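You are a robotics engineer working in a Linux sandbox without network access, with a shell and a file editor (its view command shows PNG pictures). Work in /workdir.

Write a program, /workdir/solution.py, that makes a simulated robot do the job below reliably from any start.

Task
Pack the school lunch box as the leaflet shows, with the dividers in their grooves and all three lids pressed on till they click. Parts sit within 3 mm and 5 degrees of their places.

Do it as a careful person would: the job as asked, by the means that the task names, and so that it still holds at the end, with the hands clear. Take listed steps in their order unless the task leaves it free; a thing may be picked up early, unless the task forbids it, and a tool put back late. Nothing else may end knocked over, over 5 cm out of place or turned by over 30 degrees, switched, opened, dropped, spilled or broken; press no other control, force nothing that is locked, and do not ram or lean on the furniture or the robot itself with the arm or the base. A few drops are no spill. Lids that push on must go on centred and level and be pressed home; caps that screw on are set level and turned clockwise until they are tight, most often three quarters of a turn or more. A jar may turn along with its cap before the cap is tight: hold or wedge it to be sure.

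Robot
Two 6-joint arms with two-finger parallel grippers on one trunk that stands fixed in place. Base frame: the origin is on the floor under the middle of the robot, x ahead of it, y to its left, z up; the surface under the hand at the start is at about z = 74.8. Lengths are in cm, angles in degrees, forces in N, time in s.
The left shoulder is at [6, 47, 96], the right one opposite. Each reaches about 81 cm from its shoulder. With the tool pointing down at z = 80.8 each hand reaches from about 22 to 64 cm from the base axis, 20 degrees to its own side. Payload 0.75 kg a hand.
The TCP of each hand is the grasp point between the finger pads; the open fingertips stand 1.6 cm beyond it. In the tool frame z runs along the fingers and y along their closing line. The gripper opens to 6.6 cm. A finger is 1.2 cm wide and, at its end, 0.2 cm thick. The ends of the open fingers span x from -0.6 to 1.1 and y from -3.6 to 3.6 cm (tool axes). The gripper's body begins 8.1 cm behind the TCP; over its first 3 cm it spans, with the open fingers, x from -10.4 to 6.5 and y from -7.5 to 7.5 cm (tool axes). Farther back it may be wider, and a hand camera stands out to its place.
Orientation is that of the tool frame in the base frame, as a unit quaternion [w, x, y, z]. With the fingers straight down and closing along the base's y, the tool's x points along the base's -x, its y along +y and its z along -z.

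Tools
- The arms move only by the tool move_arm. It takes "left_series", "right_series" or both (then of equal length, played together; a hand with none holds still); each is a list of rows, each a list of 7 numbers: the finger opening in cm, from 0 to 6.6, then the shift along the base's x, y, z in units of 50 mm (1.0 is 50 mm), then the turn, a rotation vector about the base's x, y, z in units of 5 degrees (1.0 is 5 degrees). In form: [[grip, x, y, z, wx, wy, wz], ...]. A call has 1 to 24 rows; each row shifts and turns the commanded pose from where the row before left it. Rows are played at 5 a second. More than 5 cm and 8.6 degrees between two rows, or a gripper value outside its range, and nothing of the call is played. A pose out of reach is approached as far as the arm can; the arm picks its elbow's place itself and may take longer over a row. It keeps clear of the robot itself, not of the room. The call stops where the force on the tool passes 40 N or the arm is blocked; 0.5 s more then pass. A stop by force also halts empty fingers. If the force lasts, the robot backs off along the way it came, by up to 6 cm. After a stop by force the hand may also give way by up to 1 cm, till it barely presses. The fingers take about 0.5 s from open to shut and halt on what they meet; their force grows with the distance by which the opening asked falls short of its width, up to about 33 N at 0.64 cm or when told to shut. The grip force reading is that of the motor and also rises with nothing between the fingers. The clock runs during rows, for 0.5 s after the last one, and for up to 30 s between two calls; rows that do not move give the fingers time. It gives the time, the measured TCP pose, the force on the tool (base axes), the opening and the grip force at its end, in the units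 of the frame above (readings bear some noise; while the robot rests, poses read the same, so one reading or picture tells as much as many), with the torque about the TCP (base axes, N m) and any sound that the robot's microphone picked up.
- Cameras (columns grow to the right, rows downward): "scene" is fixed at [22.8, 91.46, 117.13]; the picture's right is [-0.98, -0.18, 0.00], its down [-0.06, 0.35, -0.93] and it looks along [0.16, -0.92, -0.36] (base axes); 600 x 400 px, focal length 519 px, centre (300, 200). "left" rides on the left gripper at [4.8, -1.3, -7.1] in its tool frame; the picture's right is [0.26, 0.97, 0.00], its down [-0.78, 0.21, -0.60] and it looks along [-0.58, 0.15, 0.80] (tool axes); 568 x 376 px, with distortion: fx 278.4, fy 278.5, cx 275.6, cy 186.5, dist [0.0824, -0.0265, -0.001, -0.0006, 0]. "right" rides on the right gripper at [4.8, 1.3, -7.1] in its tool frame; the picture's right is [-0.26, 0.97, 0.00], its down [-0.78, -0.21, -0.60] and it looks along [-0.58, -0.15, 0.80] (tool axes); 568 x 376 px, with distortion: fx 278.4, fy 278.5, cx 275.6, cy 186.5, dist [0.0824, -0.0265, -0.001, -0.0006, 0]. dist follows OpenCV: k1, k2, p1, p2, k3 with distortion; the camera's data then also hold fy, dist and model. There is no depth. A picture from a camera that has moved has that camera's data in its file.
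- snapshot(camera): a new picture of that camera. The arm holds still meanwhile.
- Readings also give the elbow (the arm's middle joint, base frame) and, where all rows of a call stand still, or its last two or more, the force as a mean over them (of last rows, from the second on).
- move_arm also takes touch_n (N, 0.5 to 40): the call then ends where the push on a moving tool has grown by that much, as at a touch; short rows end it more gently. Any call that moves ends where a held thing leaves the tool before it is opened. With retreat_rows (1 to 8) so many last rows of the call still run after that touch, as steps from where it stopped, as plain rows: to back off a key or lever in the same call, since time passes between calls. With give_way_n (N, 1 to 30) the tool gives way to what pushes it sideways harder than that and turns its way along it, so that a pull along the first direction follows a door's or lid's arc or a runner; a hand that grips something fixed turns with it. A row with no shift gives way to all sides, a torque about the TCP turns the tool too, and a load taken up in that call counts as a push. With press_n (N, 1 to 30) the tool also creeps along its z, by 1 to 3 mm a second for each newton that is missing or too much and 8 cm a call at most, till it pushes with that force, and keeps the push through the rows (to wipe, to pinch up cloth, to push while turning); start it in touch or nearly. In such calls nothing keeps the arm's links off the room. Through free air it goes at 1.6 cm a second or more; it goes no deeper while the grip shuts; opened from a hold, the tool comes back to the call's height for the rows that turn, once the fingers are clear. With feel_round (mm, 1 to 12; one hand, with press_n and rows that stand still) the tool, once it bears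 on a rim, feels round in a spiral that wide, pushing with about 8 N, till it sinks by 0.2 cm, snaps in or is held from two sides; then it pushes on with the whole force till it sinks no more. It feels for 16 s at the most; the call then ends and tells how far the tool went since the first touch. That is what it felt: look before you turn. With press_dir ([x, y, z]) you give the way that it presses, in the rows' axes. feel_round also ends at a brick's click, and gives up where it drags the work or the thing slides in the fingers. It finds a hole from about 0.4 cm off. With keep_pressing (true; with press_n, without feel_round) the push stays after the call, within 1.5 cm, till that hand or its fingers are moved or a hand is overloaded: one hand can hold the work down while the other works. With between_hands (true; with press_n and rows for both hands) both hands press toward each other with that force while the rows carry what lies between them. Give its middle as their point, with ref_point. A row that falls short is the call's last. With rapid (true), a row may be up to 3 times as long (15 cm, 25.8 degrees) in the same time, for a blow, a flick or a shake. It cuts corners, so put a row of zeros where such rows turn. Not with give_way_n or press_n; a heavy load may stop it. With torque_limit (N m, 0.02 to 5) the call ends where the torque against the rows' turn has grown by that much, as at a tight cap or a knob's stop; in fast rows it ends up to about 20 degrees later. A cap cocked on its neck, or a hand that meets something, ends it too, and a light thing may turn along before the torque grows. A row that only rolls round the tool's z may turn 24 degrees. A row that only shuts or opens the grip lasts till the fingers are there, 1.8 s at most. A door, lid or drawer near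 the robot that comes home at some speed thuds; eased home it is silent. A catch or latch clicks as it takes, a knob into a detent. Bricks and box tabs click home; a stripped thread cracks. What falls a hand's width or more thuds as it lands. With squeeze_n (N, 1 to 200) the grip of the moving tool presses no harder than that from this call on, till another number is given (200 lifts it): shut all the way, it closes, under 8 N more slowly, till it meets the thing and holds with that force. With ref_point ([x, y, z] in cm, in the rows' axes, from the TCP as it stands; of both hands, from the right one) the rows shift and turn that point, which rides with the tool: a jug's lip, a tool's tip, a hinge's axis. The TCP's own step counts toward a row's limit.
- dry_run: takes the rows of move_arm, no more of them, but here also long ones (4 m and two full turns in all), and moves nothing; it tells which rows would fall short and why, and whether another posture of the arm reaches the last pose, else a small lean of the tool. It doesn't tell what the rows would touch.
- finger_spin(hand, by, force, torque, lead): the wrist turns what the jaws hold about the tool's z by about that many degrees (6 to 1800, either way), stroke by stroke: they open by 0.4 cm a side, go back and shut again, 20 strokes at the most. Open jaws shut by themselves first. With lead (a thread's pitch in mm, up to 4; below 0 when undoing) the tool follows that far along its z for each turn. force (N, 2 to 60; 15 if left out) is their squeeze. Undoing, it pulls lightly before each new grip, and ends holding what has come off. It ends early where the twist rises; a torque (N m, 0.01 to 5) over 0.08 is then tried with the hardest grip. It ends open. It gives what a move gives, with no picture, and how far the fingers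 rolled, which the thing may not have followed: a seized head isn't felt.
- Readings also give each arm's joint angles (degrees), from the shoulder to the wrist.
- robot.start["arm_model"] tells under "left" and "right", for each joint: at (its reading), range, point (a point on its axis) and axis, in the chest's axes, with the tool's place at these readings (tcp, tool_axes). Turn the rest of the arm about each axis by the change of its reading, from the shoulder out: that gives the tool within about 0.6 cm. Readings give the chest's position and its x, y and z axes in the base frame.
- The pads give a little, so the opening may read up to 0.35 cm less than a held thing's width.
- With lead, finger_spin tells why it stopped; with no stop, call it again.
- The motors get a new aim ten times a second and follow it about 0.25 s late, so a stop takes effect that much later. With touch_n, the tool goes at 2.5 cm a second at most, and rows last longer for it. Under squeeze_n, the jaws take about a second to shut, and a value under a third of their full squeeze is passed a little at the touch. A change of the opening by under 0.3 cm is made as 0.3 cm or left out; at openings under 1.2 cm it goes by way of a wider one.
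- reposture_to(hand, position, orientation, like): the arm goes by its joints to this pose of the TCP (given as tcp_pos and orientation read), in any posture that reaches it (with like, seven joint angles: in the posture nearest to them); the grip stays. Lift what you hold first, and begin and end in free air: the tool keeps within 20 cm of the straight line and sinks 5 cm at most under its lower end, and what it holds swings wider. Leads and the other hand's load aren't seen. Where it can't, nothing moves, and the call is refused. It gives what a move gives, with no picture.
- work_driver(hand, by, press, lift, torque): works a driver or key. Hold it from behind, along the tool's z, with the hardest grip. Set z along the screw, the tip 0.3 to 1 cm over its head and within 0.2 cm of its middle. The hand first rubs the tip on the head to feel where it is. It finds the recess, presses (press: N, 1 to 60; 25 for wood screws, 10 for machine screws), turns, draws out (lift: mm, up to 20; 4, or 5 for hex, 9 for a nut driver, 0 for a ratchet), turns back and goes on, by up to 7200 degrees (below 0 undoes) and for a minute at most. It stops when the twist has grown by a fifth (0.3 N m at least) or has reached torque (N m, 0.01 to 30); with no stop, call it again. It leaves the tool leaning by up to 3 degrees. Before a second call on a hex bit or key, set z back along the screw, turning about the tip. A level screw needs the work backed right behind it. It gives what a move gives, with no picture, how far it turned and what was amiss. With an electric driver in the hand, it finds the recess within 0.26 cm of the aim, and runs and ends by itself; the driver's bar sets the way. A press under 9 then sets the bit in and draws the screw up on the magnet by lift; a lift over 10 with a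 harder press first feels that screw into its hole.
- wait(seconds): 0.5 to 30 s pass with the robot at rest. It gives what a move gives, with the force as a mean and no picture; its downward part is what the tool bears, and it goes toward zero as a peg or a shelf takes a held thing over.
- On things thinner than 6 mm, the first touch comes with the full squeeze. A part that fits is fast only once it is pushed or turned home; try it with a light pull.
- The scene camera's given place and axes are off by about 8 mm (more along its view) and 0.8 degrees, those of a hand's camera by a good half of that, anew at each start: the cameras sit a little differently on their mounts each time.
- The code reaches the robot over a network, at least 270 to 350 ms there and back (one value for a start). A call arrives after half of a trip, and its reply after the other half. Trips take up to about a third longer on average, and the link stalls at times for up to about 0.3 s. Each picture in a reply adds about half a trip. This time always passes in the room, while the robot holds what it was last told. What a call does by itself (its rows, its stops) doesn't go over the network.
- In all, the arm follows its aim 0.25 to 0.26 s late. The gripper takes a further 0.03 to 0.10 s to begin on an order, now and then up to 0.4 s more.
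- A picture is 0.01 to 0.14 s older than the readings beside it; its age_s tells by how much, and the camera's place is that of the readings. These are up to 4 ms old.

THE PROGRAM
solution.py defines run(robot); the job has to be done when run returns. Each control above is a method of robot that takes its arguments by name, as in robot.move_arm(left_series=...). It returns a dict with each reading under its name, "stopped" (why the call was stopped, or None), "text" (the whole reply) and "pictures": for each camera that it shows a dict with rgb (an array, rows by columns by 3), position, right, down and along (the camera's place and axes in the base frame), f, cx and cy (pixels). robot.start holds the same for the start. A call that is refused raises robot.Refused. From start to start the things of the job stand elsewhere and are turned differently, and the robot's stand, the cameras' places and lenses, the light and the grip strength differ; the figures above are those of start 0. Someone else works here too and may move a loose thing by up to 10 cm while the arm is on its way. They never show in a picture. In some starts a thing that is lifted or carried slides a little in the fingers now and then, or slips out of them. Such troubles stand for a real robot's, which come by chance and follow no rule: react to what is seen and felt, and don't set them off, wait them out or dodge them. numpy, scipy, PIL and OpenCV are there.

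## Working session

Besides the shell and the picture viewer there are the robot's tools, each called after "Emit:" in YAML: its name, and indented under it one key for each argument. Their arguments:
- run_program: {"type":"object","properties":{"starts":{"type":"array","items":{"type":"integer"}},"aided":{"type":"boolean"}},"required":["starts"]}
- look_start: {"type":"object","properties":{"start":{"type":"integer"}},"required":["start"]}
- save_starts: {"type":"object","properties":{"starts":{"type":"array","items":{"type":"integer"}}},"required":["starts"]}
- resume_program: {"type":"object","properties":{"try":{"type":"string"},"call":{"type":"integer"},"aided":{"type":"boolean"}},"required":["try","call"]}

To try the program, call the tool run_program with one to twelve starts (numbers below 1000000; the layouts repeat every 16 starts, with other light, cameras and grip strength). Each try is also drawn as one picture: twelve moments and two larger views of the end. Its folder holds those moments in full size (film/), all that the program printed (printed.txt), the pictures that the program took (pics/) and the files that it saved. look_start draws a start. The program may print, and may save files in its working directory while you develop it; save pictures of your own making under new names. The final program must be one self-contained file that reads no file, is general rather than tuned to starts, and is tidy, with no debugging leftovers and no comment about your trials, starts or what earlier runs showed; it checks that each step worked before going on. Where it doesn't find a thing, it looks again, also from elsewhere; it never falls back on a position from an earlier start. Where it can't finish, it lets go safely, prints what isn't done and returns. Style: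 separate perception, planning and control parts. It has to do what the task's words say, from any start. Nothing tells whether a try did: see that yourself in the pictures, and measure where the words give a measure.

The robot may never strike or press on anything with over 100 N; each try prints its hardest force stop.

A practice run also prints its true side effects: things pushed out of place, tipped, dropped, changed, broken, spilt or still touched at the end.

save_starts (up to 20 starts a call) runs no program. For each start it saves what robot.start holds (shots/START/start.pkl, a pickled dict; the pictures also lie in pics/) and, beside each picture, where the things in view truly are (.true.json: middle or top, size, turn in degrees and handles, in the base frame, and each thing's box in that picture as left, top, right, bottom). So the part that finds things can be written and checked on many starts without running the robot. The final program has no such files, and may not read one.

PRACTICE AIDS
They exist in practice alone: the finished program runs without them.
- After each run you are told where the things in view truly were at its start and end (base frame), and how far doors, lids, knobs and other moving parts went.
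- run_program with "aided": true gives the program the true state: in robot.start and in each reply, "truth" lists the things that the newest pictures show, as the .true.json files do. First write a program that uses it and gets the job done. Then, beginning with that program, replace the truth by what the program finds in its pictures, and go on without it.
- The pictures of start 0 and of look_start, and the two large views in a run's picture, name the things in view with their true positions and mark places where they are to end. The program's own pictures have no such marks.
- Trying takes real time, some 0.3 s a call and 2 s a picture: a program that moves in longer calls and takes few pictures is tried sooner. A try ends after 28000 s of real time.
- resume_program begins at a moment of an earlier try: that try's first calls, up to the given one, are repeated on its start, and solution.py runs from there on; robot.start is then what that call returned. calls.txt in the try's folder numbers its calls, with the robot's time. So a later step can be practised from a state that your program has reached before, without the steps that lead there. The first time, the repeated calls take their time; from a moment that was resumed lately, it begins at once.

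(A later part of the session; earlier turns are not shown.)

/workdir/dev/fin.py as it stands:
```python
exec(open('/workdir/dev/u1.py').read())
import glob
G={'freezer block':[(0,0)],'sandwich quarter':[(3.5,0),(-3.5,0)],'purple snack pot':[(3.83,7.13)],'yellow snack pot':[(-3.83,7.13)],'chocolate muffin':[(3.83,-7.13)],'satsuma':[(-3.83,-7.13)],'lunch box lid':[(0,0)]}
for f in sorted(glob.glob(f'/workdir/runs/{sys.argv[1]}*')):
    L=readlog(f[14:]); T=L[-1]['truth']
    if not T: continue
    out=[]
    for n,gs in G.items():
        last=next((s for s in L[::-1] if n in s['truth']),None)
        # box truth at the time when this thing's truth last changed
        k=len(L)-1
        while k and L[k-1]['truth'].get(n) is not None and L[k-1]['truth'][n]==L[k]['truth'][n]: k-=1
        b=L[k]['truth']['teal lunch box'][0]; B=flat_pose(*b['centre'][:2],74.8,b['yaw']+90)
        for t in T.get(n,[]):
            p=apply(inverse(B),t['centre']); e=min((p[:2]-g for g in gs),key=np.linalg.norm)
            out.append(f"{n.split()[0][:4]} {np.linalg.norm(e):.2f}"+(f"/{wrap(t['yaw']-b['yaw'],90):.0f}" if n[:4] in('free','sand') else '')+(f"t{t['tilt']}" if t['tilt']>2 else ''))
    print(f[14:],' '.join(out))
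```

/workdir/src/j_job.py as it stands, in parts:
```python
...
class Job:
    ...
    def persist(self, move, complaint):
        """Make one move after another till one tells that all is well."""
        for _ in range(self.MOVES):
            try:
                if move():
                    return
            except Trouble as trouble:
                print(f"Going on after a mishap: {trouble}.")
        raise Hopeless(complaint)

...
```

```bash
cd /workdir; python3 dev/fin.py 025 2>&1 | cut -c1-200 | head -12; for s in 144 146 148 150 157; do echo "=== $s"; grep "DROP\|found\|MEET\|!!\|move_to\|PRINT G" runs/025_start$s/notes.txt | awk '/DROP/{f=1} f' | sed 's/Trouble//; s/Going on after a mishap//' | grep -v "slipped out" | cut -c1-135 | head -16; done
```

```text
025_start144 free 0.00/-1 sand 0.11/0 sand 0.06/0 purp 0.10 yell 0.16 choc 0.08 sats 0.01 lunc 0.00
025_start145 free 0.10/0 sand 0.10/0 sand 0.20/0 purp 0.15 yell 23.88 choc 29.33 sats 18.85 lunc 30.61
025_start146 free 0.14/0 sand 0.10/0 sand 0.10/1 purp 0.08 yell 0.17 choc 0.18 sats 0.13 lunc 0.00
025_start148 free 0.10/0 sand 0.10/1 sand 0.00/0 purp 0.13 yell 0.10 choc 0.15 sats 0.04 lunc 0.00
025_start150 free 0.14/0 sand 0.10/0 sand 0.02/0 purp 0.06 yell 0.21 choc 0.12 sats 0.18 lunc 0.00
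025_start153 free 0.22/0 sand 0.12/-1 sand 0.11/-1 purp 107.02t180 yell 37.72 choc 28.45 sats 19.77 lunc 28.71
025_start154 free 0.14/0 sand 0.00/0 sand 0.14/0 purp 136.58t83 yell 37.72 choc 28.45 sats 18.59 lunc 29.02
025_start157 free 0.20/-1 sand 0.10/0 sand 0.14/0 purp 0.15 yell 0.15 choc 0.13 sats 0.15 lunc 0.00
=== 144
  58   252 DROP long divider -0.42
  64   276 found 35 [('long divider', 3, '[0.25 0.03 0.35]', 4, 101)]
  88   357  move_to box lid P[54.44 33.95 76.1 ] <left c0.5 at[0.45 0.  ] y0 l-0 t180,180>
 121   467   MEET 0.19 [False, False, False, False, False, False, False, False, False, False, False, False]
 295  1059 DROP yellow pot -0.56
 302  1085 found 166 [('yellow pot', 3, '[ 0.04 -0.05  0.16]', 0, 83)]
 302  1085 move_to yellow pot P[52.5 -9.  74.8] <right c10.4 at[2.34 0.  ] y0 l-15 t0,0>
 455  1575 DROP muffin -0.58
 462  1600 found 229 [('muffin', 3, '[-0.33 -0.19  0.21]', 0, 73)]
 462  1600 move_to muffin P[ 48.5 -33.   76. ] <right c6.4 at[1.61 0.  ] y0 l-25 t0,0>
=== 146
 118   433 DROP short divider -0.16
 124   456 found 61 [('short divider', 3, '[-0.29  0.07 -0.34]', 8, 90)]
 173   619   MEET 0.21 []
 193   689 move_to yellow pot P[ 46.5 -18.   76. ] <right c0.4 at[0.15 0.  ] y0 l15 t30,30>
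 206   727 move_to purple pot P[56.5 -8.  74.8] <right c2.6 at[-0.26  0.  ] y0 l35 t15,45>
 406  1362 DROP yellow pot -0.52
 413  1389 found 187 [('yellow pot', 3, '[0.39 0.14 0.25]', 0, 84)]
 413  1389 move_to yellow pot P[ 57.5 -21.   76. ] <right c11.5 at[2.27 0.  ] y0 l-10 t0,0>
 573  1894 DROP muffin 0.14
 579  1918 found 254 [('muffin', 3, '[ 0.14 -0.14  0.31]', 0, 74)]
 579  1918 move_to muffin P[ 47.5 -16.   76. ] <right c10.0 at[1.42 0.  ] y0 l-10 t0,0>
=== 148
  65   259 DROP long divider -0.19
  71   282 found 34 [('long divider', 3, '[-0.38  0.15  0.23]', 14, 102)]
  97   368  move_to box lid P[52.69 36.56 75.99] <left c0.4 at[0.45 0.  ] y0 l-0 t180,180>
 131   480   MEET 0.18 [False, False, False, False, False, False, False, False, False, False, False, False, False, False]
 310  1078 DROP purple pot 0.36
 316  1100 found 164 [('purple pot', 3, '[0.27 0.15 0.16]', 0, 83)]
 316  1100 move_to purple pot P[ 54. -17.  76.] <right c13.9 at[2.27 0.  ] y0 l-10 t0,0>
 569  1902 DROP muffin -0.53
 576  1928 found 277 [('muffin', 3, '[ 0.07 -0.11  0.31]', 0, 74)]
 576  1928 move_to muffin P[ 45. -18.  76.] <right c6.7 at[1.55 0.  ] y0 l-20 t0,0>
=== 150
  72   276 DROP long divider 0.46
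  78   300 found 33 []
 272   976 DROP purple pot 0.15
 279  1000 found 145 [('purple pot', 3, '[ 0.18 -0.15  0.15]', 0, 83)]
 279  1000 move_to purple pot P[ 54. -17.  76.] <right c13.6 at[2.27 0.  ] y0 l-10 t0,0>
 489  1680 DROP muffin -0.52
 500  1726 found 239 [('muffin', 4, '[-0.17 -0.21  0.31]', 0, 74)]
 500  1726 move_to muffin P[ 45. -27.  76.] <right c6.4 at[1.61 0.  ] y0 l-25 t0,0>
=== 157
  61   243 DROP long divider 0.16
  67   268 found 33 [('long divider', 3, '[0.01 0.03 0.21]', 1, 90)]
 119   449   MEET 0.19 [False, False, False, False, False, False, False, False, False, False, False, False]
 333  1177 DROP yellow pot 0.52
 340  1204 found 181 [('yellow pot', 3, '[ 0.24 -0.17  0.15]', 0, 83)]
 340  1204 move_to yellow pot P[ 52. -11.  76.] <right c12.9 at[2.27 0.  ] y0 l-10 t0,0>
 533  1829 DROP muffin 0.47
 539  1851 found 266 [('muffin', 3, '[-0.1  -0.25  0.31]', 0, 74)]
 539  1851 move_to muffin P[ 46. -26.  76.] <right c6.6 at[1.55 0.  ] y0 l-20 t0,0>
```

```bash
cd /workdir; awk '/DROP yellow/{f=1} f' runs/025_start145/notes.txt | grep -v "  go " | cut -c1-200 | awk '{k=substr($0,11); if (c[k]++<2) print}' | head -40
```

```text
 315  1139  DROP yellow pot 0.35
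 318  1153 !! move_to Trouble('the yellow pot slipped out of the fingers')
 318  1153 PRINT Going on after a mishap: the yellow pot slipped out of the fingers.
 318  1153 look_for [yellow pot] [ 52.1  -14.21  81.03]
 323  1172 found 176 [('yellow pot', 3, '[0.23 0.11 0.26]', 0, 83)]
 323  1172 move_to yellow pot P[32.   1.  74.8] <right c6.9 at[ 1.82 -0.  ] y180 l35 t0,0>
 323  1172  take yellow pot <right c6.9 at[ 1.82 -0.  ] y180 l35 t0,0> 2.0
 330  1196     grip right 0 -> 5.26 8.4
 331  1198     #178 r yellow pot True 118/129 v0.89 true [ 15.6 -39.8   5.8] foot 1.8 y149 t83 est [ 15.18 -39.86   5.97] y-117.6 t1.2
 331  1198  set_down right goal[32.   1.  74.8] 2.0
 334  1210     #179 r yellow pot True 116/123 v0.88 true [ -6.2 -16.9  10.3] foot 7.7 y-120 t2 est [ -6.29 -16.81  10.24] y-1.2 t0.3
 335  1213   REPLY right hand out of reach, approached as far as the arm can: row 4 (row 4: the arm would meet the robot's body; short by 0.4 cm and 0.0 degrees)
 335  1213  !! set_down Trouble('the right arm was stopped (out of reach)')
 335  1213 !! move_to Trouble('the right arm was stopped (out of reach)')
 335  1213 PRINT Going on after a mishap: the right arm was stopped (out of reach).
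 335  1213 put_back right
 335  1213  set_down right goal[32.   1.  74.8] 2.0
 336  1216   anchor
 339  1221     #180 r yellow pot True 115/122 v0.88 true [ -6.4 -16.8  10.5] foot 7.9 y-120 t2 est [ -6.46 -16.76  10.44] y-1.1 t0.4
 340  1224   REPLY right hand out of reach, approached as far as the arm can: row 5 (row 5: the arm would meet the robot's body; short by 0.9 cm and 0.0 degrees)
 340  1224  !! set_down Trouble('the right arm was stopped (out of reach)')
 340  1224 !! put_back Trouble('the right arm was stopped (out of reach)')
 340  1224 PRINT Going on after a mishap: the right arm was stopped (out of reach).
 340  1224 put_back right
 341  1226   anchor
 344  1231     #181 r yellow pot True 115/122 v0.88 true [ -6.4 -16.7  10.5] foot 7.8 y-120 t3 est [ -6.28 -16.62  10.08] y-0.8 t3.7
 345  1234   REPLY right hand out of reach, approached as far as the arm can: row 4 (row 4: the arm would meet the robot's body; short by 0.5 cm and 0.0 degrees)
 345  1234 !! put_back Trouble('the right arm was stopped (out of reach)')
 349  1242     #182 r yellow pot True 116/123 v0.88 true [ -6.5 -16.7  10.8] foot 8.2 y-120 t1 est [ -6.43 -16.62  10.37] y-1.0 t0.1
 350  1244   REPLY right hand out of reach, approached as far as the arm can: row 4 (row 4: the arm would meet the robot's body; short by 0.8 cm and 0.0 degrees)
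 354  1252     #183 r yellow pot True 116/123 v0.88 true [ -6.6 -16.6  10.7] foot 8.1 y-120 t1 est [ -6.56 -16.61  10.31] y-1.0 t0.1
 355  1254   REPLY right hand out of reach, approached as far as the arm can: row 4 (row 4: the arm would meet the robot's body; short by 0.9 cm and 0.0 degrees)
 359  1262     #184 r yellow pot True 115/122 v0.88 true [ -6.5 -16.7  10.7] foot 8.1 y-120 t2 est [ -6.44 -16.62  10.34] y-0.8 t0.1
 360  1265   REPLY right hand out of reach, approached as far as the arm can: row 4 (row 4: the arm would meet the robot's body; short by 0.9 cm and 0.0 degrees)
 364  1273     #185 r yellow pot True 115/122 v0.88 true [ -6.6 -16.6  10.6] foot 8.0 y-120 t2 est [ -6.45 -16.54  10.2 ] y-0.9 t0.1
 365  1275   REPLY right hand out of reach, approached as far as the arm can: row 4 (row 4: the arm would meet the robot's body; short by 1.0 cm and 0.0 degrees)
 369  1283     #186 r yellow pot True 114/118 v0.85 true [ -6.5 -16.7  10.6] foot 8.0 y-120 t2 est [ -6.39 -16.61  10.19] y-0.9 t0.1
 374  1293     #187 r yellow pot True 114/118 v0.85 true [ -6.3 -16.6  10.8] foot 8.2 y-120 t2 est [ -6.25 -16.53  10.41] y-0.9 t0.4
 379  1304     #188 r yellow pot True 112/116 v0.83 true [ -6.5 -16.6  10.6] foot 8.0 y-120 t2 est [ -6.45 -16.6   10.24] y-0.7 t0.2
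 384  1314     #189 r yellow pot True 107/110 v0.79 true [ -6.5 -16.6  10.6] foot 8.0 y-121 t2 est [ -6.44 -16.62  10.27] y-0.9 t0.4
```

```bash
cd /workdir && wc -l src/*.py && cat src/g_*.py
```

```text
   168 src/a_geometry.py
   130 src/b_kinematics.py
   158 src/c_belief.py
   215 src/d_pictures.py
   162 src/e_things.py
   507 src/f_scene.py
   655 src/g_planning.py
   157 src/h_control.py
   528 src/i_skills.py
   389 src/j_job.py
  3069 total


# =============================================================================
# Planning: grips, free room and viewpoints
# =============================================================================
REACH = 58.5  # from shoulder to wrist
EXTRA_MOVE = 5.0  # what one more move costs, as against reaching far or leaning the hand
NO_WAY_ON = 35.0  # what it costs if a thing that is set down can't go on to its goal from there
RISE = 7.0  # the arm has to reach this high over any grip, too
STAND_OFF = 9.0  # from this far a hand closes in on what the other one holds


class Grip:
    """How a kind is taken: its width, the grip's height on it, and how far the fingertips reach past that.

    Only to be shifted, the thing may be gripped higher by what is to spare.
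    Where there is no other way, the fingers may come at its sides askew by some angles."""

    def __init__(self, width, height, depth, opening=OPEN, spots=((0, 0, 0),), squeeze=200, spare=0.0, askew=(0,)):
        self.width, self.height, self.depth, self.opening = width, height, depth, opening
        self.spots, self.squeeze, self.spare, self.askew = spots, squeeze, spare, askew
        self.release = min(width + (0.45 if width > 2 else 1.3), OPEN)

    def lying(self, frame):
        """The same grip on a round thing that has toppled, so that its upright frame has some pose."""
        x, _, z = apply(frame, Z * self.height)
        return Grip(self.width, z, 0.7, spots=[(x, 0, 0), (x, 0, 180)], squeeze=self.squeeze, spare=self.spare)


def edge_grip(*places):
    """A lying divider is taken by its long edges near one end, which leaves room for the other hand."""
    return Grip(4.1, 0.15, 0.2, 5.0, [(x, 0, 0) for x in places], squeeze=12, spare=0.5, askew=(0, 12, -12, 24, -24))


GRIPS = {
    BOX: Grip(0.7, 4.0, 0.6, 3.0, [(7.8, y, 90) for y in (0, 1.8, -1.8, 5.4, -5.4, 8.8, -8.8)]
              + [(x, 10.8, 0) for x in (2, -2, 5.5, -5.5)]),
    LONG_DIVIDER: Grip(0.3, 3.1, 0.6, 2.4, [(x, 0, yaw) for x in (2.2, -2.2, 3.7, -3.7) for yaw in (0, 180)]),
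    SHORT_DIVIDER: Grip(0.3, 3.1, 0.6, 2.4),
    FREEZER_BLOCK: Grip(5.4, 1.1, 0.45, 6.4, [(x, 0, 0) for x in (0, -1.5, -3)]),
    SANDWICH: Grip(5.2, 2.0, 0.7, squeeze=4, spare=1.1, askew=(0, 7, -7, 12, -12)),
    MUFFIN: Grip(5.4, 3.0, 0.6, squeeze=4, spare=1.0),
    SATSUMA: Grip(5.4, 1.95, 0.45, squeeze=6, spare=1.3),
    BOX_LID: Grip(1.5, 4.0, 0.5, 4.0),
    **dict.fromkeys((PURPLE_POT, YELLOW_POT), Grip(5.5, 4.2, 0.5, squeeze=10, spare=0.5)),
    **dict.fromkeys((CLOSED_PURPLE_POT, CLOSED_YELLOW_POT), Grip(5.7, 5.1, 0.55, squeeze=10, spare=0.4)),
    **dict.fromkeys((PURPLE_LID, YELLOW_LID), Grip(5.7, 0.85, 0.45)),
    LYING_LONG_DIVIDER: edge_grip(-2.0, -4.4, -6.7),
    LYING_SHORT_DIVIDER: edge_grip(-2.5),
    CROSSWISE_SANDWICH: Grip(6.2, 2.1, 0.5, squeeze=4)}
GRIPS.update({kind: GRIPS[kind.upright].lying(kind.frame) for kind in LYING_CUPS})


class Goal:
    """Where a thing is to go: a pose on another thing, or in the room."""

    def __init__(self, base, local):
        self.base, self.local = base, local

    @property
    def pose(self):
        return self.base.pose @ self.local if self.base else self.local

    def turned(self, symmetry):
        return Goal(self.base, self.local @ symmetry)

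    def nearest(self, thing):
        """The same goal, turned by that symmetry of a thing which lies nearest to its pose."""
        yaw, period = yaw_of(inverse(self.pose) @ thing.pose), thing.kind.period
        return self.turned(flat_pose(0, 0, 0, yaw - wrap(yaw, period) if period else yaw))

    def miss(self, thing):
        """How far a thing's middle is off sideways and in height, and by what angle it is turned and tilted."""
        local = inverse(self.nearest(thing).pose) @ thing.pose
        shift = local[:3, 3] + (local[:3, 2] - Z) * thing.kind.height / 2
        return np.linalg.norm(shift[:2]), abs(shift[2]), abs(yaw_of(local)), tilt_of(local)

    def ends(self, divider):
        """Where the top corners of a divider are, measured from their places."""
        corners = np.outer([1, -1], X) * divider.kind.wire[:, 0].max() + Z * divider.kind.height
        return apply(inverse(self.nearest(divider).pose) @ divider.pose, corners) - corners

    def seats(self, thing, leniency):
        """Whether a thing sits in its grooves or its compartment, if not yet exactly, or a lid level on its rim."""
        sideways, height, _, tilt = self.miss(thing)
        if thing.kind in DIVIDERS:
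            return (np.abs(self.ends(thing)) < (0.6, 0.35, 0.35)).all()
        if thing.kind in LIDS:
            return sideways < 0.65 and height < 0.38 and tilt < leniency * (1.0 if thing.kind is BOX_LID else 2.6)
        return sideways < 1.3 and height < 0.5 and tilt < 8


class Slot(Goal):
    """A divider's goal and the way there: one corner goes first and feels for the wall, which lines up the other.

    The corner pushes straight away from the box's middle, so that the box slides along and doesn't turn."""
    RIM = BOX.height - BOX_FLOOR

    def __init__(self, box, local, kind):
        super().__init__(box, local)
        middle = inverse(local)[:2, 3]
        self.half, self.aside = kind.wire[:, 0].max(), 0.0
        self.lead = np.sign(local[0, 0]) if kind is LONG_DIVIDER else -np.sign(middle[0])
        self.outward = np.array([self.lead, -middle[1] / self.half, 0])

    def tipped(self, drop, past, depth):
        """The leading edge hangs so much lower than the middle; it is that far past its place where it crosses
        the rim, and that deep under it."""
        corner = (self.lead * (self.half + min(past, 0)), self.aside, self.RIM) + max(past, 0) * self.outward
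        return pose(corner, about_y(self.lead * drop / self.half / DEG)) @ pose((-self.lead * self.half, 0, -depth))

    @property
    def entry(self):
        return self.tipped(0.65, -0.2, -0.6)


class Rim(Goal):
    """The box lid's goal and the way there: the corner next to the arm hooks over the box's, which lines up the others."""
    HALF = BOX_LID.wire.max(0) * [1, 1, 0]

    def __init__(self, box, local, side):
        super().__init__(box, local)
        self.outward = np.sign(apply(inverse(self.pose), SHOULDERS[side])) * [1, 1, 0]

    def tipped(self, drop, past, depth):
        """The leading corner hangs so much lower than its neighbours, that far outside its place and that deep under the rim."""
        corner = self.outward * self.HALF
        tilt = turn(np.array([-1 / corner[1], 1 / corner[0], 0]) * drop / 2 / DEG)
        return pose(corner + past * self.outward + Z * (BOX.height - BOX_LID_SEAT - depth), tilt) @ pose(-corner)

    @property
    def entry(self):
        return self.tipped(1.2, 0.3, -0.5)


class Grasp:
    """A way to move a thing: the tool's pose on it, after turning the thing's frame by one of its symmetries."""

    def __init__(self, cost, side, hold, opening, first_turn, last_turn):
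        self.cost, self.side, self.hold, self.opening = cost, side, hold, opening
        self.first_turn, self.last_turn = first_turn, last_turn

    def tool_on(self, thing):
        return thing.pose @ self.first_turn @ self.hold


def lean_cost(lean):
    return (lean / (25 if lean > 0 else 18)) ** 2


def reach_cost(reach):
    return np.where(reach < REACH, (np.maximum(reach - 50, 0) / 4) ** 2, np.inf)


def posture_cost(side, tool, rise=RISE):
    """What it costs an arm to be at a pose and to rise from there: its reach, and how near its joints are to their stops."""
    joints, risen = joints_for(side, tool), shifted(tool, Z * rise)
    if not within_range(joints, 12):
        return np.inf
    above = joints_for(side, risen) if rise else joints
    if not within_range(above, 8) or np.abs(above - joints).max() > 50:
        return np.inf
    cramped = (max(joints[2] - 136, 0) / 6) ** 2 + (max(24 - joints[4], 0) / 6) ** 2
    return float(reach_cost(max(stretch(side, tool), stretch(side, risen)))) + 0.5 * (joints[5] / 120) ** 2 + cramped


def within_reach(side, tool):
    """Whether an arm can get to a pose at all, without the margins that a plan keeps."""
    return stretch(side, shifted(tool, Z * 4)) < REACH + 1.4 and within_range(joints_for(side, tool), 5)


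@functools.lru_cache(maxsize=None)
def holds(kind):
    """The tool's poses on a kind, their costs, and the turns that leave the kind as it was."""
    grip, poses, costs = GRIPS[kind], [], []
    for (x, y, yaw), lean, askew in itertools.product(grip.spots, range(-25, 46, 5), grip.askew):
        rotation = turn(X * askew) @ leaning(yaw, lean)
        poses.append(pose((x, y, grip.height) - rotation @ (FINGERTIP - Z * grip.depth), rotation))
        off_centre = (0.3 if kind is FREEZER_BLOCK else 0.05) * (y if yaw == 90 else x) ** 2
        costs.append(lean_cost(lean) + off_centre + abs(askew))
        if kind in LYING_CUPS:
            costs[-1] += lean_cost(slant_of(inverse(kind.frame) @ poses[-1]))
    turns = [flat_pose(0, 0, 0, yaw) for yaw in range(0, 360, kind.period or 15)]
    return np.array(poses), np.array(costs), np.array(turns)


def reach_costs(kind, side, poses):
    """A quick estimate that leaves out obstacles: the cost of each hold on a thing at each pose."""
    tools, _, turns = holds(kind)
    wrists = np.einsum("tij,hj->thi", turns, [np.r_[wrist_of(tool), 1] for tool in tools])
    arms = np.einsum("pij,thj->pthi", np.reshape(poses, (-1, 4, 4))[:, :3], wrists) - SHOULDERS[side]
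    return reach_cost(np.linalg.norm(arms + Z * RISE, axis=-1).min(1) + 0.3)


def direct_costs(kind, start, goals):
    """A quick estimate of what it costs one hand to bring a thing from a pose to each of some others."""
    return np.min([holds(kind)[1] + reach_costs(kind, side, start) + reach_costs(kind, side, goals)
                   for side in SIDES], axis=(0, 2))


def handling_costs(kind, poses):
    """A quick estimate of what it costs the better hand to grip a thing at each of some poses."""
    return np.min([holds(kind)[1] + reach_costs(kind, side, poses) for side in SIDES], axis=(0, 2))


def transfer_costs(kind, start, goals, handover=4.0):
    """Like direct_costs, but a thing that stands by itself may be set down on the way for the other hand."""
    relayed = EXTRA_MOVE + handover + min(handling_costs(kind, start)[0], 10) + handling_costs(kind, goals)
    return np.minimum(direct_costs(kind, start, goals), np.inf if kind in DIVIDERS else relayed)


def gripper(opening):
    return fingers(opening) + PALM


def chair_back(mat, sign):
    """The room that a chair may take which is pushed in at the table's end beyond a mat."""
    inner = MAT_HALF[1] + 6
    corners = [(x, sign * y, z) for x in (-8, 60) for y, z in [(inner, 0), (inner + 7, 27), (60, 27), (60, 0)]]
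    return Solid(apply(mat.pose, corners))


class Obstacles:
    """The table, the things on it, whatever stands behind and beside them, and the posts under the shoulders."""
    PALM_WIRE = np.vstack([solid.wire(3.0) for solid in PALM])

    def __init__(self, scene, without=()):
        things = [thing for thing in scene.known() + scene.mats + scene.pegs
                  if thing.sightings and thing not in without and not scene.holder(thing)]
        self.points = np.vstack([apply(thing.pose, thing.kind.wire) for thing in things] + [np.zeros((0, 3))])
        self.solids = [(inverse(thing.pose), solid) for thing in things for solid in thing.kind.body]
        self.far_edge = scene.far_edge
        self.chairs = [chair_back(mat, sign) for mat, sign in zip(scene.mats, (1, -1)) if mat.sightings]

    def clearance(self, tool, opening, enough=1.0):
        """The least room round the gripper, up to what is enough."""
        solids = gripper(opening)
        corners = apply(tool, np.vstack([solid.corners for solid in solids]))
        heights = corners[:, 2] - TABLE
        room = min(enough, heights.min(), (self.far_edge + 2 + heights / 2 - corners[:, 0]).min())
        hull = np.r_[corners, apply(tool, self.PALM_WIRE)]
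        for chair in self.chairs:
            room = min(room, chair.distance(hull).min() - 1.2)
        for shoulder in SHOULDERS.values():
            room = min(room, np.linalg.norm(np.maximum(hull - shoulder, (-np.inf, -np.inf, 0)), axis=1).min() - 9.5)
        points = apply(inverse(tool), self.points)
        points = points[(np.abs(points[:, :2]) < (13, 9)).all(1) & (points[:, 2] < 3)]
        pairs = [(solid, points) for solid in solids]
        pairs += [(solid, apply(to_thing, corners[heights < 10])) for to_thing, solid in self.solids]
        for solid, points in pairs:
            near = points[((points - solid.middle) ** 2).sum(1) < (solid.radius + enough) ** 2]
            if len(near):
                room = min(room, solid.distance(near).min())
        return room

    def drop(self, tool, opening):
        """How far above a pose the fingers have to stay to be clear."""
        height = 0.0
        while height < 6:
            room = self.clearance(shifted(tool, Z * height), opening, 0.2)
            if room > 0.04:
                return height
            height += max(0.1, -room)
        return np.inf


def cheapest(costs, extra, limit):
    """The least sum of a listed cost and a further one that is slow to reckon, and its index."""
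    best = (limit, None)
    for index in np.argsort(costs):
        if costs[index] >= best[0]:
            break
        best = min(best, (costs[index] + extra(index), index), key=lambda entry: entry[0])
    return best if best[1] is not None else (np.inf, None)


def room_cost(room):
    return ((0.8 - min(room, 0.8)) / 0.3) ** 2 if room > 0.05 else np.inf


def fall_cost(height):
    return 3 * height if height < 3.3 else np.inf


def retry_cost(thing, tool):
    """A grip that was tried at this very place has not got the thing away from there."""
    return 3 * sum((np.array(gap(tool, tried)) < (2.5, 12)).all() for tried in thing.grips_tried)


def plan_grasp(scene, thing, start, goal, without=(), only_turn=None):
    """The cheapest grasp that takes a thing from one pose to another, or None."""
    grip, (tools, costs, turns) = GRIPS[thing.kind], holds(thing.kind)
    turns = turns if only_turn is None else turns[[only_turn]]
    obstacles, stops = Obstacles(scene, [thing, *without]), [(goal, RISE)]
    if thing.kind in DIVIDERS:
        stops.append((goal @ Slot(scene.box, inverse(scene.box.pose) @ goal, thing.kind).entry, 0))
    best = Grasp(np.inf, None, None, None, None, None)
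    for side in scene.free_sides():
        bounds = costs + reach_costs(thing.kind, side, [start, goal]).sum(0)
        for index in np.argsort(bounds):
            if bounds[index] >= best.cost:
                break
            firsts, lasts = start @ turns @ tools[index], goal @ turns @ tools[index]
< truncated lines 316-411 >
...xHull(points[:, :2].astype(np.float32))[:, 0]
    return (points[:, None] + ring(margin, 0, 8)[:, :2]).reshape(-1, 2)


def overlap(first, second):
    hulls = [cv2.convexHull(points.astype(np.float32)) for points in (first, second)]
    return cv2.intersectConvexConvex(*hulls)[0] > 0


def in_the_way(scene, area):
    """The things outside the box that stand in an area."""
    return [thing for thing in scene.parts if thing.sightings and not thing.parent
            and thing.kind.upright not in DIVIDERS + (BOX_LID,) and overlap(footprint(thing.kind, thing.pose), area)]


def lane(box, goal):
    """The area that the box needs on its way to a goal, with room for a finger there. What it stands next to, it may leave behind."""
    way = goal[:3, 3] - box.place
    started = shifted(box.pose, way * 1.5 / max(np.linalg.norm(way), 1.5))
    return np.vstack([footprint(BOX, started, margin=0.6), footprint(BOX, goal, margin=1.2)])


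def table_spots(scene):
    return np.array(list(itertools.product(np.arange(scene.near_edge + 3, scene.far_edge - 3), np.arange(-60, 60))))


def handover_costs(scene, stations):
    """For each pose of the box, what it costs both hands to reach the best spot that it leaves free."""
    floor, spots = FloorPlan(scene), table_spots(scene)
    spots = spots[floor.room[tuple(floor.cells(spots).T)] > 3.5]
    places = np.c_[spots, scene.ground(SANDWICH, spots)]
    poses, costs = np.array([pose(place) for place in places]), holds(SATSUMA)[1]
    costs = sum((np.where(costs > 1.5, np.inf, costs) + reach_costs(SATSUMA, side, poses)).min(1) for side in SIDES)
    free = [(np.abs(apply(inverse(station), places)[:, :2]) > (12.8, 15.8)).any(1) for station in stations]
    return np.minimum(np.where(free, costs, np.inf).min(1), NO_WAY_ON)


def task_costs(scene, tasks, stations):
    """For each pose of the box, what some tasks cost: (kind, its poses now, its place in the box)."""
    costs, handover = np.zeros(len(stations)), handover_costs(scene, stations)
    for kind, starts, local in tasks:
        places, weight = [local], 1
        if kind in DIVIDERS:
            places, weight = [local, shifted(local @ Slot(scene.box, local, kind).entry, Z * -RISE)], 1.5
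        costs += weight * np.minimum(np.min([np.max([transfer_costs(kind, start, stations @ place, handover)
                                                     for place in places], 0) for start in starts], 0), 100)
    return costs


def plan_station(scene, work, shunned):
    """Where the box best stands, given a function that tells what the work to come costs at each of some poses.

    It should leave room for the fingers beside things that can be gripped only one way."""
    box, yaw = scene.box, np.mean([yaw_of(mat.pose) for mat in scene.mats])
    places = itertools.product(np.arange(scene.near_edge + 9, scene.near_edge + 22), box.place[1] + np.arange(-16, 17))
    poses = np.array([flat_pose(x, y, TABLE, yaw) for x, y in places])
    poses = np.r_[[box.pose], poses[FloorPlan(scene).margins(BOX, poses) > 0.7]]
    costs = np.r_[0, np.full(len(poses) - 1, EXTRA_MOVE)] + work(poses)
    for thing in [thing for thing in scene.known() if thing.kind in (SANDWICH, FREEZER_BLOCK) and not thing.parent]:
        room = FloorPlan(scene, [footprint(thing.kind, thing.pose)], False).margins(BOX, poses)
        costs += np.interp(room, [1.0, 1.2, 3.0], [0, EXTRA_MOVE, 0])
    for at in shunned:
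        costs += 100 * (np.linalg.norm(poses[:, :3, 3] - at[:3, 3], axis=1) < 3)

    def effort(index):
        if index and plan_drag(scene, poses[index]) is None:
            return np.inf
        return EXTRA_MOVE * len(in_the_way(scene, lane(box, poses[index]))) if index else 0

    return poses[cheapest(costs, effort, np.inf)[1]]


def plan_rest(scene, thing, goal, keep_free, without=(), gone=(), no_way_on=NO_WAY_ON):
    """The best free spot to stand a thing upright on its way to a goal: the cost of both legs, the spot and the first grasp.

    Some things may be left out of account altogether, and others as gone by the second leg,
    which never costs more than having no way on."""
    stood, spots, period = copy.copy(thing), table_spots(scene), thing.kind.period
    kind = stood.kind = thing.kind.upright
    turns = [flat_pose(0, 0, 0, yaw) for yaw in range(0, period or 1, max(period // 12, 1))]
    others = [footprint(other.kind, other.pose) for other in scene.known() if other not in [thing, *without]]
    floor = FloorPlan(scene, keep_free + others)
    spots = spots[floor.room[tuple(floor.cells(spots).T)] > GRIPS[kind].width / 2]
    poses = np.array([shifted(turned, place) for place in np.c_[spots, scene.ground(kind, spots)] for turned in turns])
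    poses = poses[floor.margins(kind, poses) > 0.8] if len(poses) else poses
    best = (np.inf, None, None)
    if not len(poses):
        return best
    crowding = np.maximum(3.5 - FloorPlan(scene, others, False).margins(kind, poses), 0) ** 2 / 2
    ends = poses @ inverse(thing.kind.frame)
    costs = direct_costs(thing.kind, thing.pose, ends) + np.minimum(direct_costs(kind, goal, poses), no_way_on) + crowding
    costs += 0.03 * np.linalg.norm(poses[:, :3, 3] - thing.place, axis=1)
    for _ in range(40 if thing.kind in LYING_CUPS else 20):
        index = np.argmin(costs)
        if costs[index] >= best[0]:
            break
        first = plan_grasp(scene, thing, thing.pose, ends[index], without=without)
        if first:
            second = plan_grasp(scene, stood, poses[index], goal, without=[thing, *without, *gone])
            cost = first.cost + min(second.cost if second else np.inf, no_way_on) + crowding[index]
            best = min(best, (cost, poses[index], first), key=lambda plan: plan[0])
        yaws = np.arctan2(poses[:, 1, 0], poses[:, 0, 0]) / DEG
        alike = np.abs(wrap(yaws - yaws[index], period or 360)) < 40
        costs[alike & (np.linalg.norm(poses[:, :3, 3] - poses[index, :3, 3], axis=1) < 2.5)] = np.inf
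    return best


def plan_spot(scene, hand):
    """The free spot on which a hand can most easily set down what it holds, or None."""
    thing, spots = hand.held, table_spots(scene)
    floor = FloorPlan(scene, [footprint(part.kind, part.pose) for part in scene.known() + scene.pegs if part is not thing])
    poses = np.array([flat_pose(*place, yaw_of(thing.pose)) for place in np.c_[spots, scene.ground(thing.kind, spots)]])
    poses, obstacles = poses[floor.margins(thing.kind, poses) > 0.8], Obstacles(scene)
    tools = poses @ inverse(thing.local)
    _, index = cheapest([posture_cost(hand.side, tool) for tool in tools],
                        lambda k: fall_cost(obstacles.drop(tools[k], hand.opening + 1)), np.inf)
    return None if index is None else poses[index]


def plan_draw(thing):
    """The point on a flat thing's top by which to draw it toward the nearer arm, and how far."""
    toward = toward_shoulder(min(SIDES, key=lambda side: np.linalg.norm(SHOULDERS[side] - thing.place)), thing.place)
    along = np.sign(thing.pose[:3, 0] @ toward) * 0.65 * thing.kind.wire[:, 0].max()
    return np.array([along, 0, thing.kind.height]), 8 * toward


def skeleton(side, tool):
    """Points along an arm from its elbow to its fingers."""
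    _, points, _ = chain(side, joints_for(side, tool))
    return np.vstack([np.linspace(points[2], points[3], 8), np.linspace(points[3], tool[:3, 3] - 8 * tool[:3, 2], 4)])


def arms_apart(side, tool, other_side, other):
    """Whether two arms keep well clear of each other."""
    bones = np.linalg.norm(skeleton(side, tool)[:, None] - skeleton(other_side, other), axis=-1).min()
    if bones < 13 or bones > 32:
        return bones > 32
    solids = gripper(OPEN)
    corners = np.vstack([solid.corners for solid in solids])
    return all(solid.distance(apply(inverse(a) @ b, corners)).min() > 4
               for a, b in ((tool, other), (other, tool)) for solid in solids)


def hands_gap(tool, opening, other, other_opening):
    """The least room between two grippers."""
    points = np.vstack([solid.wire() for solid in fingers(opening)] + [Obstacles.PALM_WIRE])
    return min(solid.distance(apply(inverse(other) @ tool, points)).min() for solid in gripper(other_opening))


def plan_handover(scene, kind, giver, giving, goal):
    """How a divider on which one hand has some pose is best taken over by the other, to be brought to a goal.

    Gives the cost, the taking hand's grasp and where in the air the giving hand has to be."""
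    side, obstacles, (tools, costs, turns) = other(giver), Obstacles(scene), holds(kind)
    opening, grasps, options = GRIPS[kind].opening, ([], []), []
    for (tool, cost), first, last in itertools.product(zip(tools, costs), turns, turns):
        cost += room_cost(min(hands_gap(giving, kind.height + 1, first @ tool @ pose(Z * -back), opening) for back in (0, 3)))
        cost += min(posture_cost(side, shifted(goal, Y * shift) @ last @ tool) + abs(shift) for shift in (0, 7, -7, 14, -14))
        grasps[int((first @ tool)[0, 0] > 0)].append(Grasp(cost, side, tool, opening, first, last))
    grasps = [grasp for one_way in grasps for grasp in sorted(one_way, key=lambda grasp: grasp.cost)[:10]]
    for x, y, yaw, pitch, roll in itertools.product((8, 15), (-8, 0, 8), range(0, 360, 20), (-25, 0, 25), (-45, 45)):
        at = pose((scene.near_edge + x, y, TABLE + 15), about_z(yaw) @ about_y(pitch) @ turn(X * roll))
        cost = posture_cost(giver, at @ giving, 0) + lean_cost(slant_of(at @ giving)) / 2
        options += [(cost + grasp.cost, at, grasp) for grasp in grasps]

    def taking(index):
        _, at, grasp = options[index]
        tool = at @ grasp.first_turn @ grasp.hold
        cost = max(posture_cost(side, tool @ pose(Z * -back), 0) for back in (0, STAND_OFF))
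        free = (cost < np.inf and min(obstacles.clearance(hand, OPEN) for hand in (tool, at @ giving)) > 0.9
                and arms_apart(giver, at @ giving, side, tool @ pose(Z * -STAND_OFF)))
        return cost + lean_cost(slant_of(tool)) / 2 if free else np.inf

    cost, index = cheapest([option[0] for option in options], taking, np.inf)
    return (cost, None, None) if index is None else (cost, options[index][2], options[index][1] @ giving)


def plan_turning(scene, thing, goal):
    """The grasp at one of its ends by which a lying divider is best picked up for the other hand, or None."""
    to_upright = inverse(thing.pose @ thing.way_up())
    grasps = [plan_grasp(scene, thing, thing.pose, thing.pose, only_turn=end) for end in range(2)]
    _, index = cheapest([grasp.cost if grasp else np.inf for grasp in grasps], lambda k: plan_handover(
        scene, thing.kind.upright, grasps[k].side, to_upright @ grasps[k].tool_on(thing), goal)[0], np.inf)
    return None if index is None else grasps[index]


def viewpoint(hand, target, distance, swing, lean, row=130):
    """The tool's pose from which its camera shows a target in a row of the picture, between the fingers."""
    toward = target - SHOULDERS[hand.side]
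    rotation = leaning(np.arctan2(toward[1], toward[0]) / DEG + swing * (1 if hand.side == "left" else -1), lean)
    ray = np.array([0, (row - 186) / 278, 1])
    return pose(target - rotation @ apply(hand.camera.local, ray / np.linalg.norm(ray) * distance), rotation)


def plan_views(scene, middle, near=None):
    """One side, tool pose and target after another, to see all the table round a middle from several places.

    What lies near a given place counts for more, and so do things that have seldom been seen."""
    cells = middle + np.array(list(itertools.product(range(-20, 14, 3), range(-48, 49, 3), [2])))
    targets = middle + np.array(list(itertools.product(range(-18, 10, 9), range(-45, 46, 9), [2])))
    options, cameras, costs, sights = [], [], [], []
    hands = [scene.hands[side] for side in scene.free_sides()]
    for hand, target, swing, lean in itertools.product(hands, targets, range(-120, 121, 30), (-10, 5, 20)):
        tool = viewpoint(hand, target, 33, swing, lean, 160)
        camera = tool @ hand.camera.local
        if abs(camera[1, 3] - middle[1]) < 50 and posture_cost(hand.side, tool, 0) < 4:
            ahead = apply(inverse(camera), cells)
            distances, rays = np.linalg.norm(ahead, axis=1), ahead / np.maximum(ahead[:, 2:], 1)
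            shown = (np.abs(rays[:, :2]) < (0.85, 0.55)).all(1) & (ahead[:, 2] > 5)
            shown &= ~hidden(rays, np.inf, [(hand.camera.local, fingers(OPEN))])
            sights.append(shown * np.minimum((camera[2, 3] - TABLE) * 40 / distances ** 2, 1) ** 2)
            options.append((hand.side, tool, target))
            cameras.append(camera[:3, 3])
            costs.append(0.03 * posture_cost(hand.side, tool, 0) + (swing / 300) ** 2)
    sights, worth, wants = np.array(sights), 1 - np.array(costs), np.ones(len(cells))

    def close_to(place, width):
        return np.exp(-((cells - place)[:, :2] ** 2).sum(1) / (2 * width ** 2))

    if near is not None:
        wants += 40 * close_to(near, 8)
    for _ in range(28):
        doubts = sum(close_to(thing.place, 3) for thing in scene.known() if thing.sightings < 3)
        best = np.argmax(sights @ (wants + doubts) * worth)
        yield options[best]
        wants *= 1 - 0.65 * sights[best]
        worth = worth * np.interp(np.linalg.norm(cameras - cameras[best], axis=1), [3, 12], [0, 1])


def plan_park(hand):
    """Where a hand is out of the other's way; what it holds stays upright."""
    side, tool = hand.side, hand.tool.pose
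    sign = np.sign(SHOULDERS[side][1])
    if not hand.held:
        return pose((30, 38 * sign, 103), leaning(-20 * sign, 0))
    rotation = about_z(-20 * sign - joints_for(side, tool)[0]) @ tool[:3, :3]
    return pose(SHOULDERS[side] + (30, -11 * sign, 20) + HAND * rotation[:, 2], rotation)


def plan_post(scene, hand, worker, targets):
    """The pose from which an idle hand best watches the other one work at some points, or None."""
    target, best = targets.mean(0), (np.inf, None)
    busy = [shifted(worker.tool.pose, Z * rise) for rise in (-5, 0, RISE)]
    obstacles = Obstacles(scene)
    for distance, swing, lean in itertools.product(range(24, 41, 4), range(-75, 76, 25), (0, 12, 24, 36)):
        tool = viewpoint(hand, target, distance, swing, lean)
        cost = distance / 6 + posture_cost(hand.side, tool, 0) / 2 + ((lean - 24) / 20) ** 2
        if cost >= best[0] or tool[2, 3] < TABLE + 12 or obstacles.clearance(tool, OPEN, 2) < 2:
            continue
        camera = tool @ hand.camera.local
        ahead = apply(inverse(camera), targets)
        rays = ahead / ahead[:, 2:]
        cost += 6 * hidden(rays, ahead[:, 2] - 0.3, [(inverse(busy[1]) @ camera, gripper(worker.opening))]).mean()
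        cost += 20 * (np.abs(rays[:, :2]) > (0.9, 0.6)).any(1).mean()
        if cost < best[0] and all(arms_apart(hand.side, tool, worker.side, other) for other in busy):
            best = (cost, tool)
    return best[1]
```

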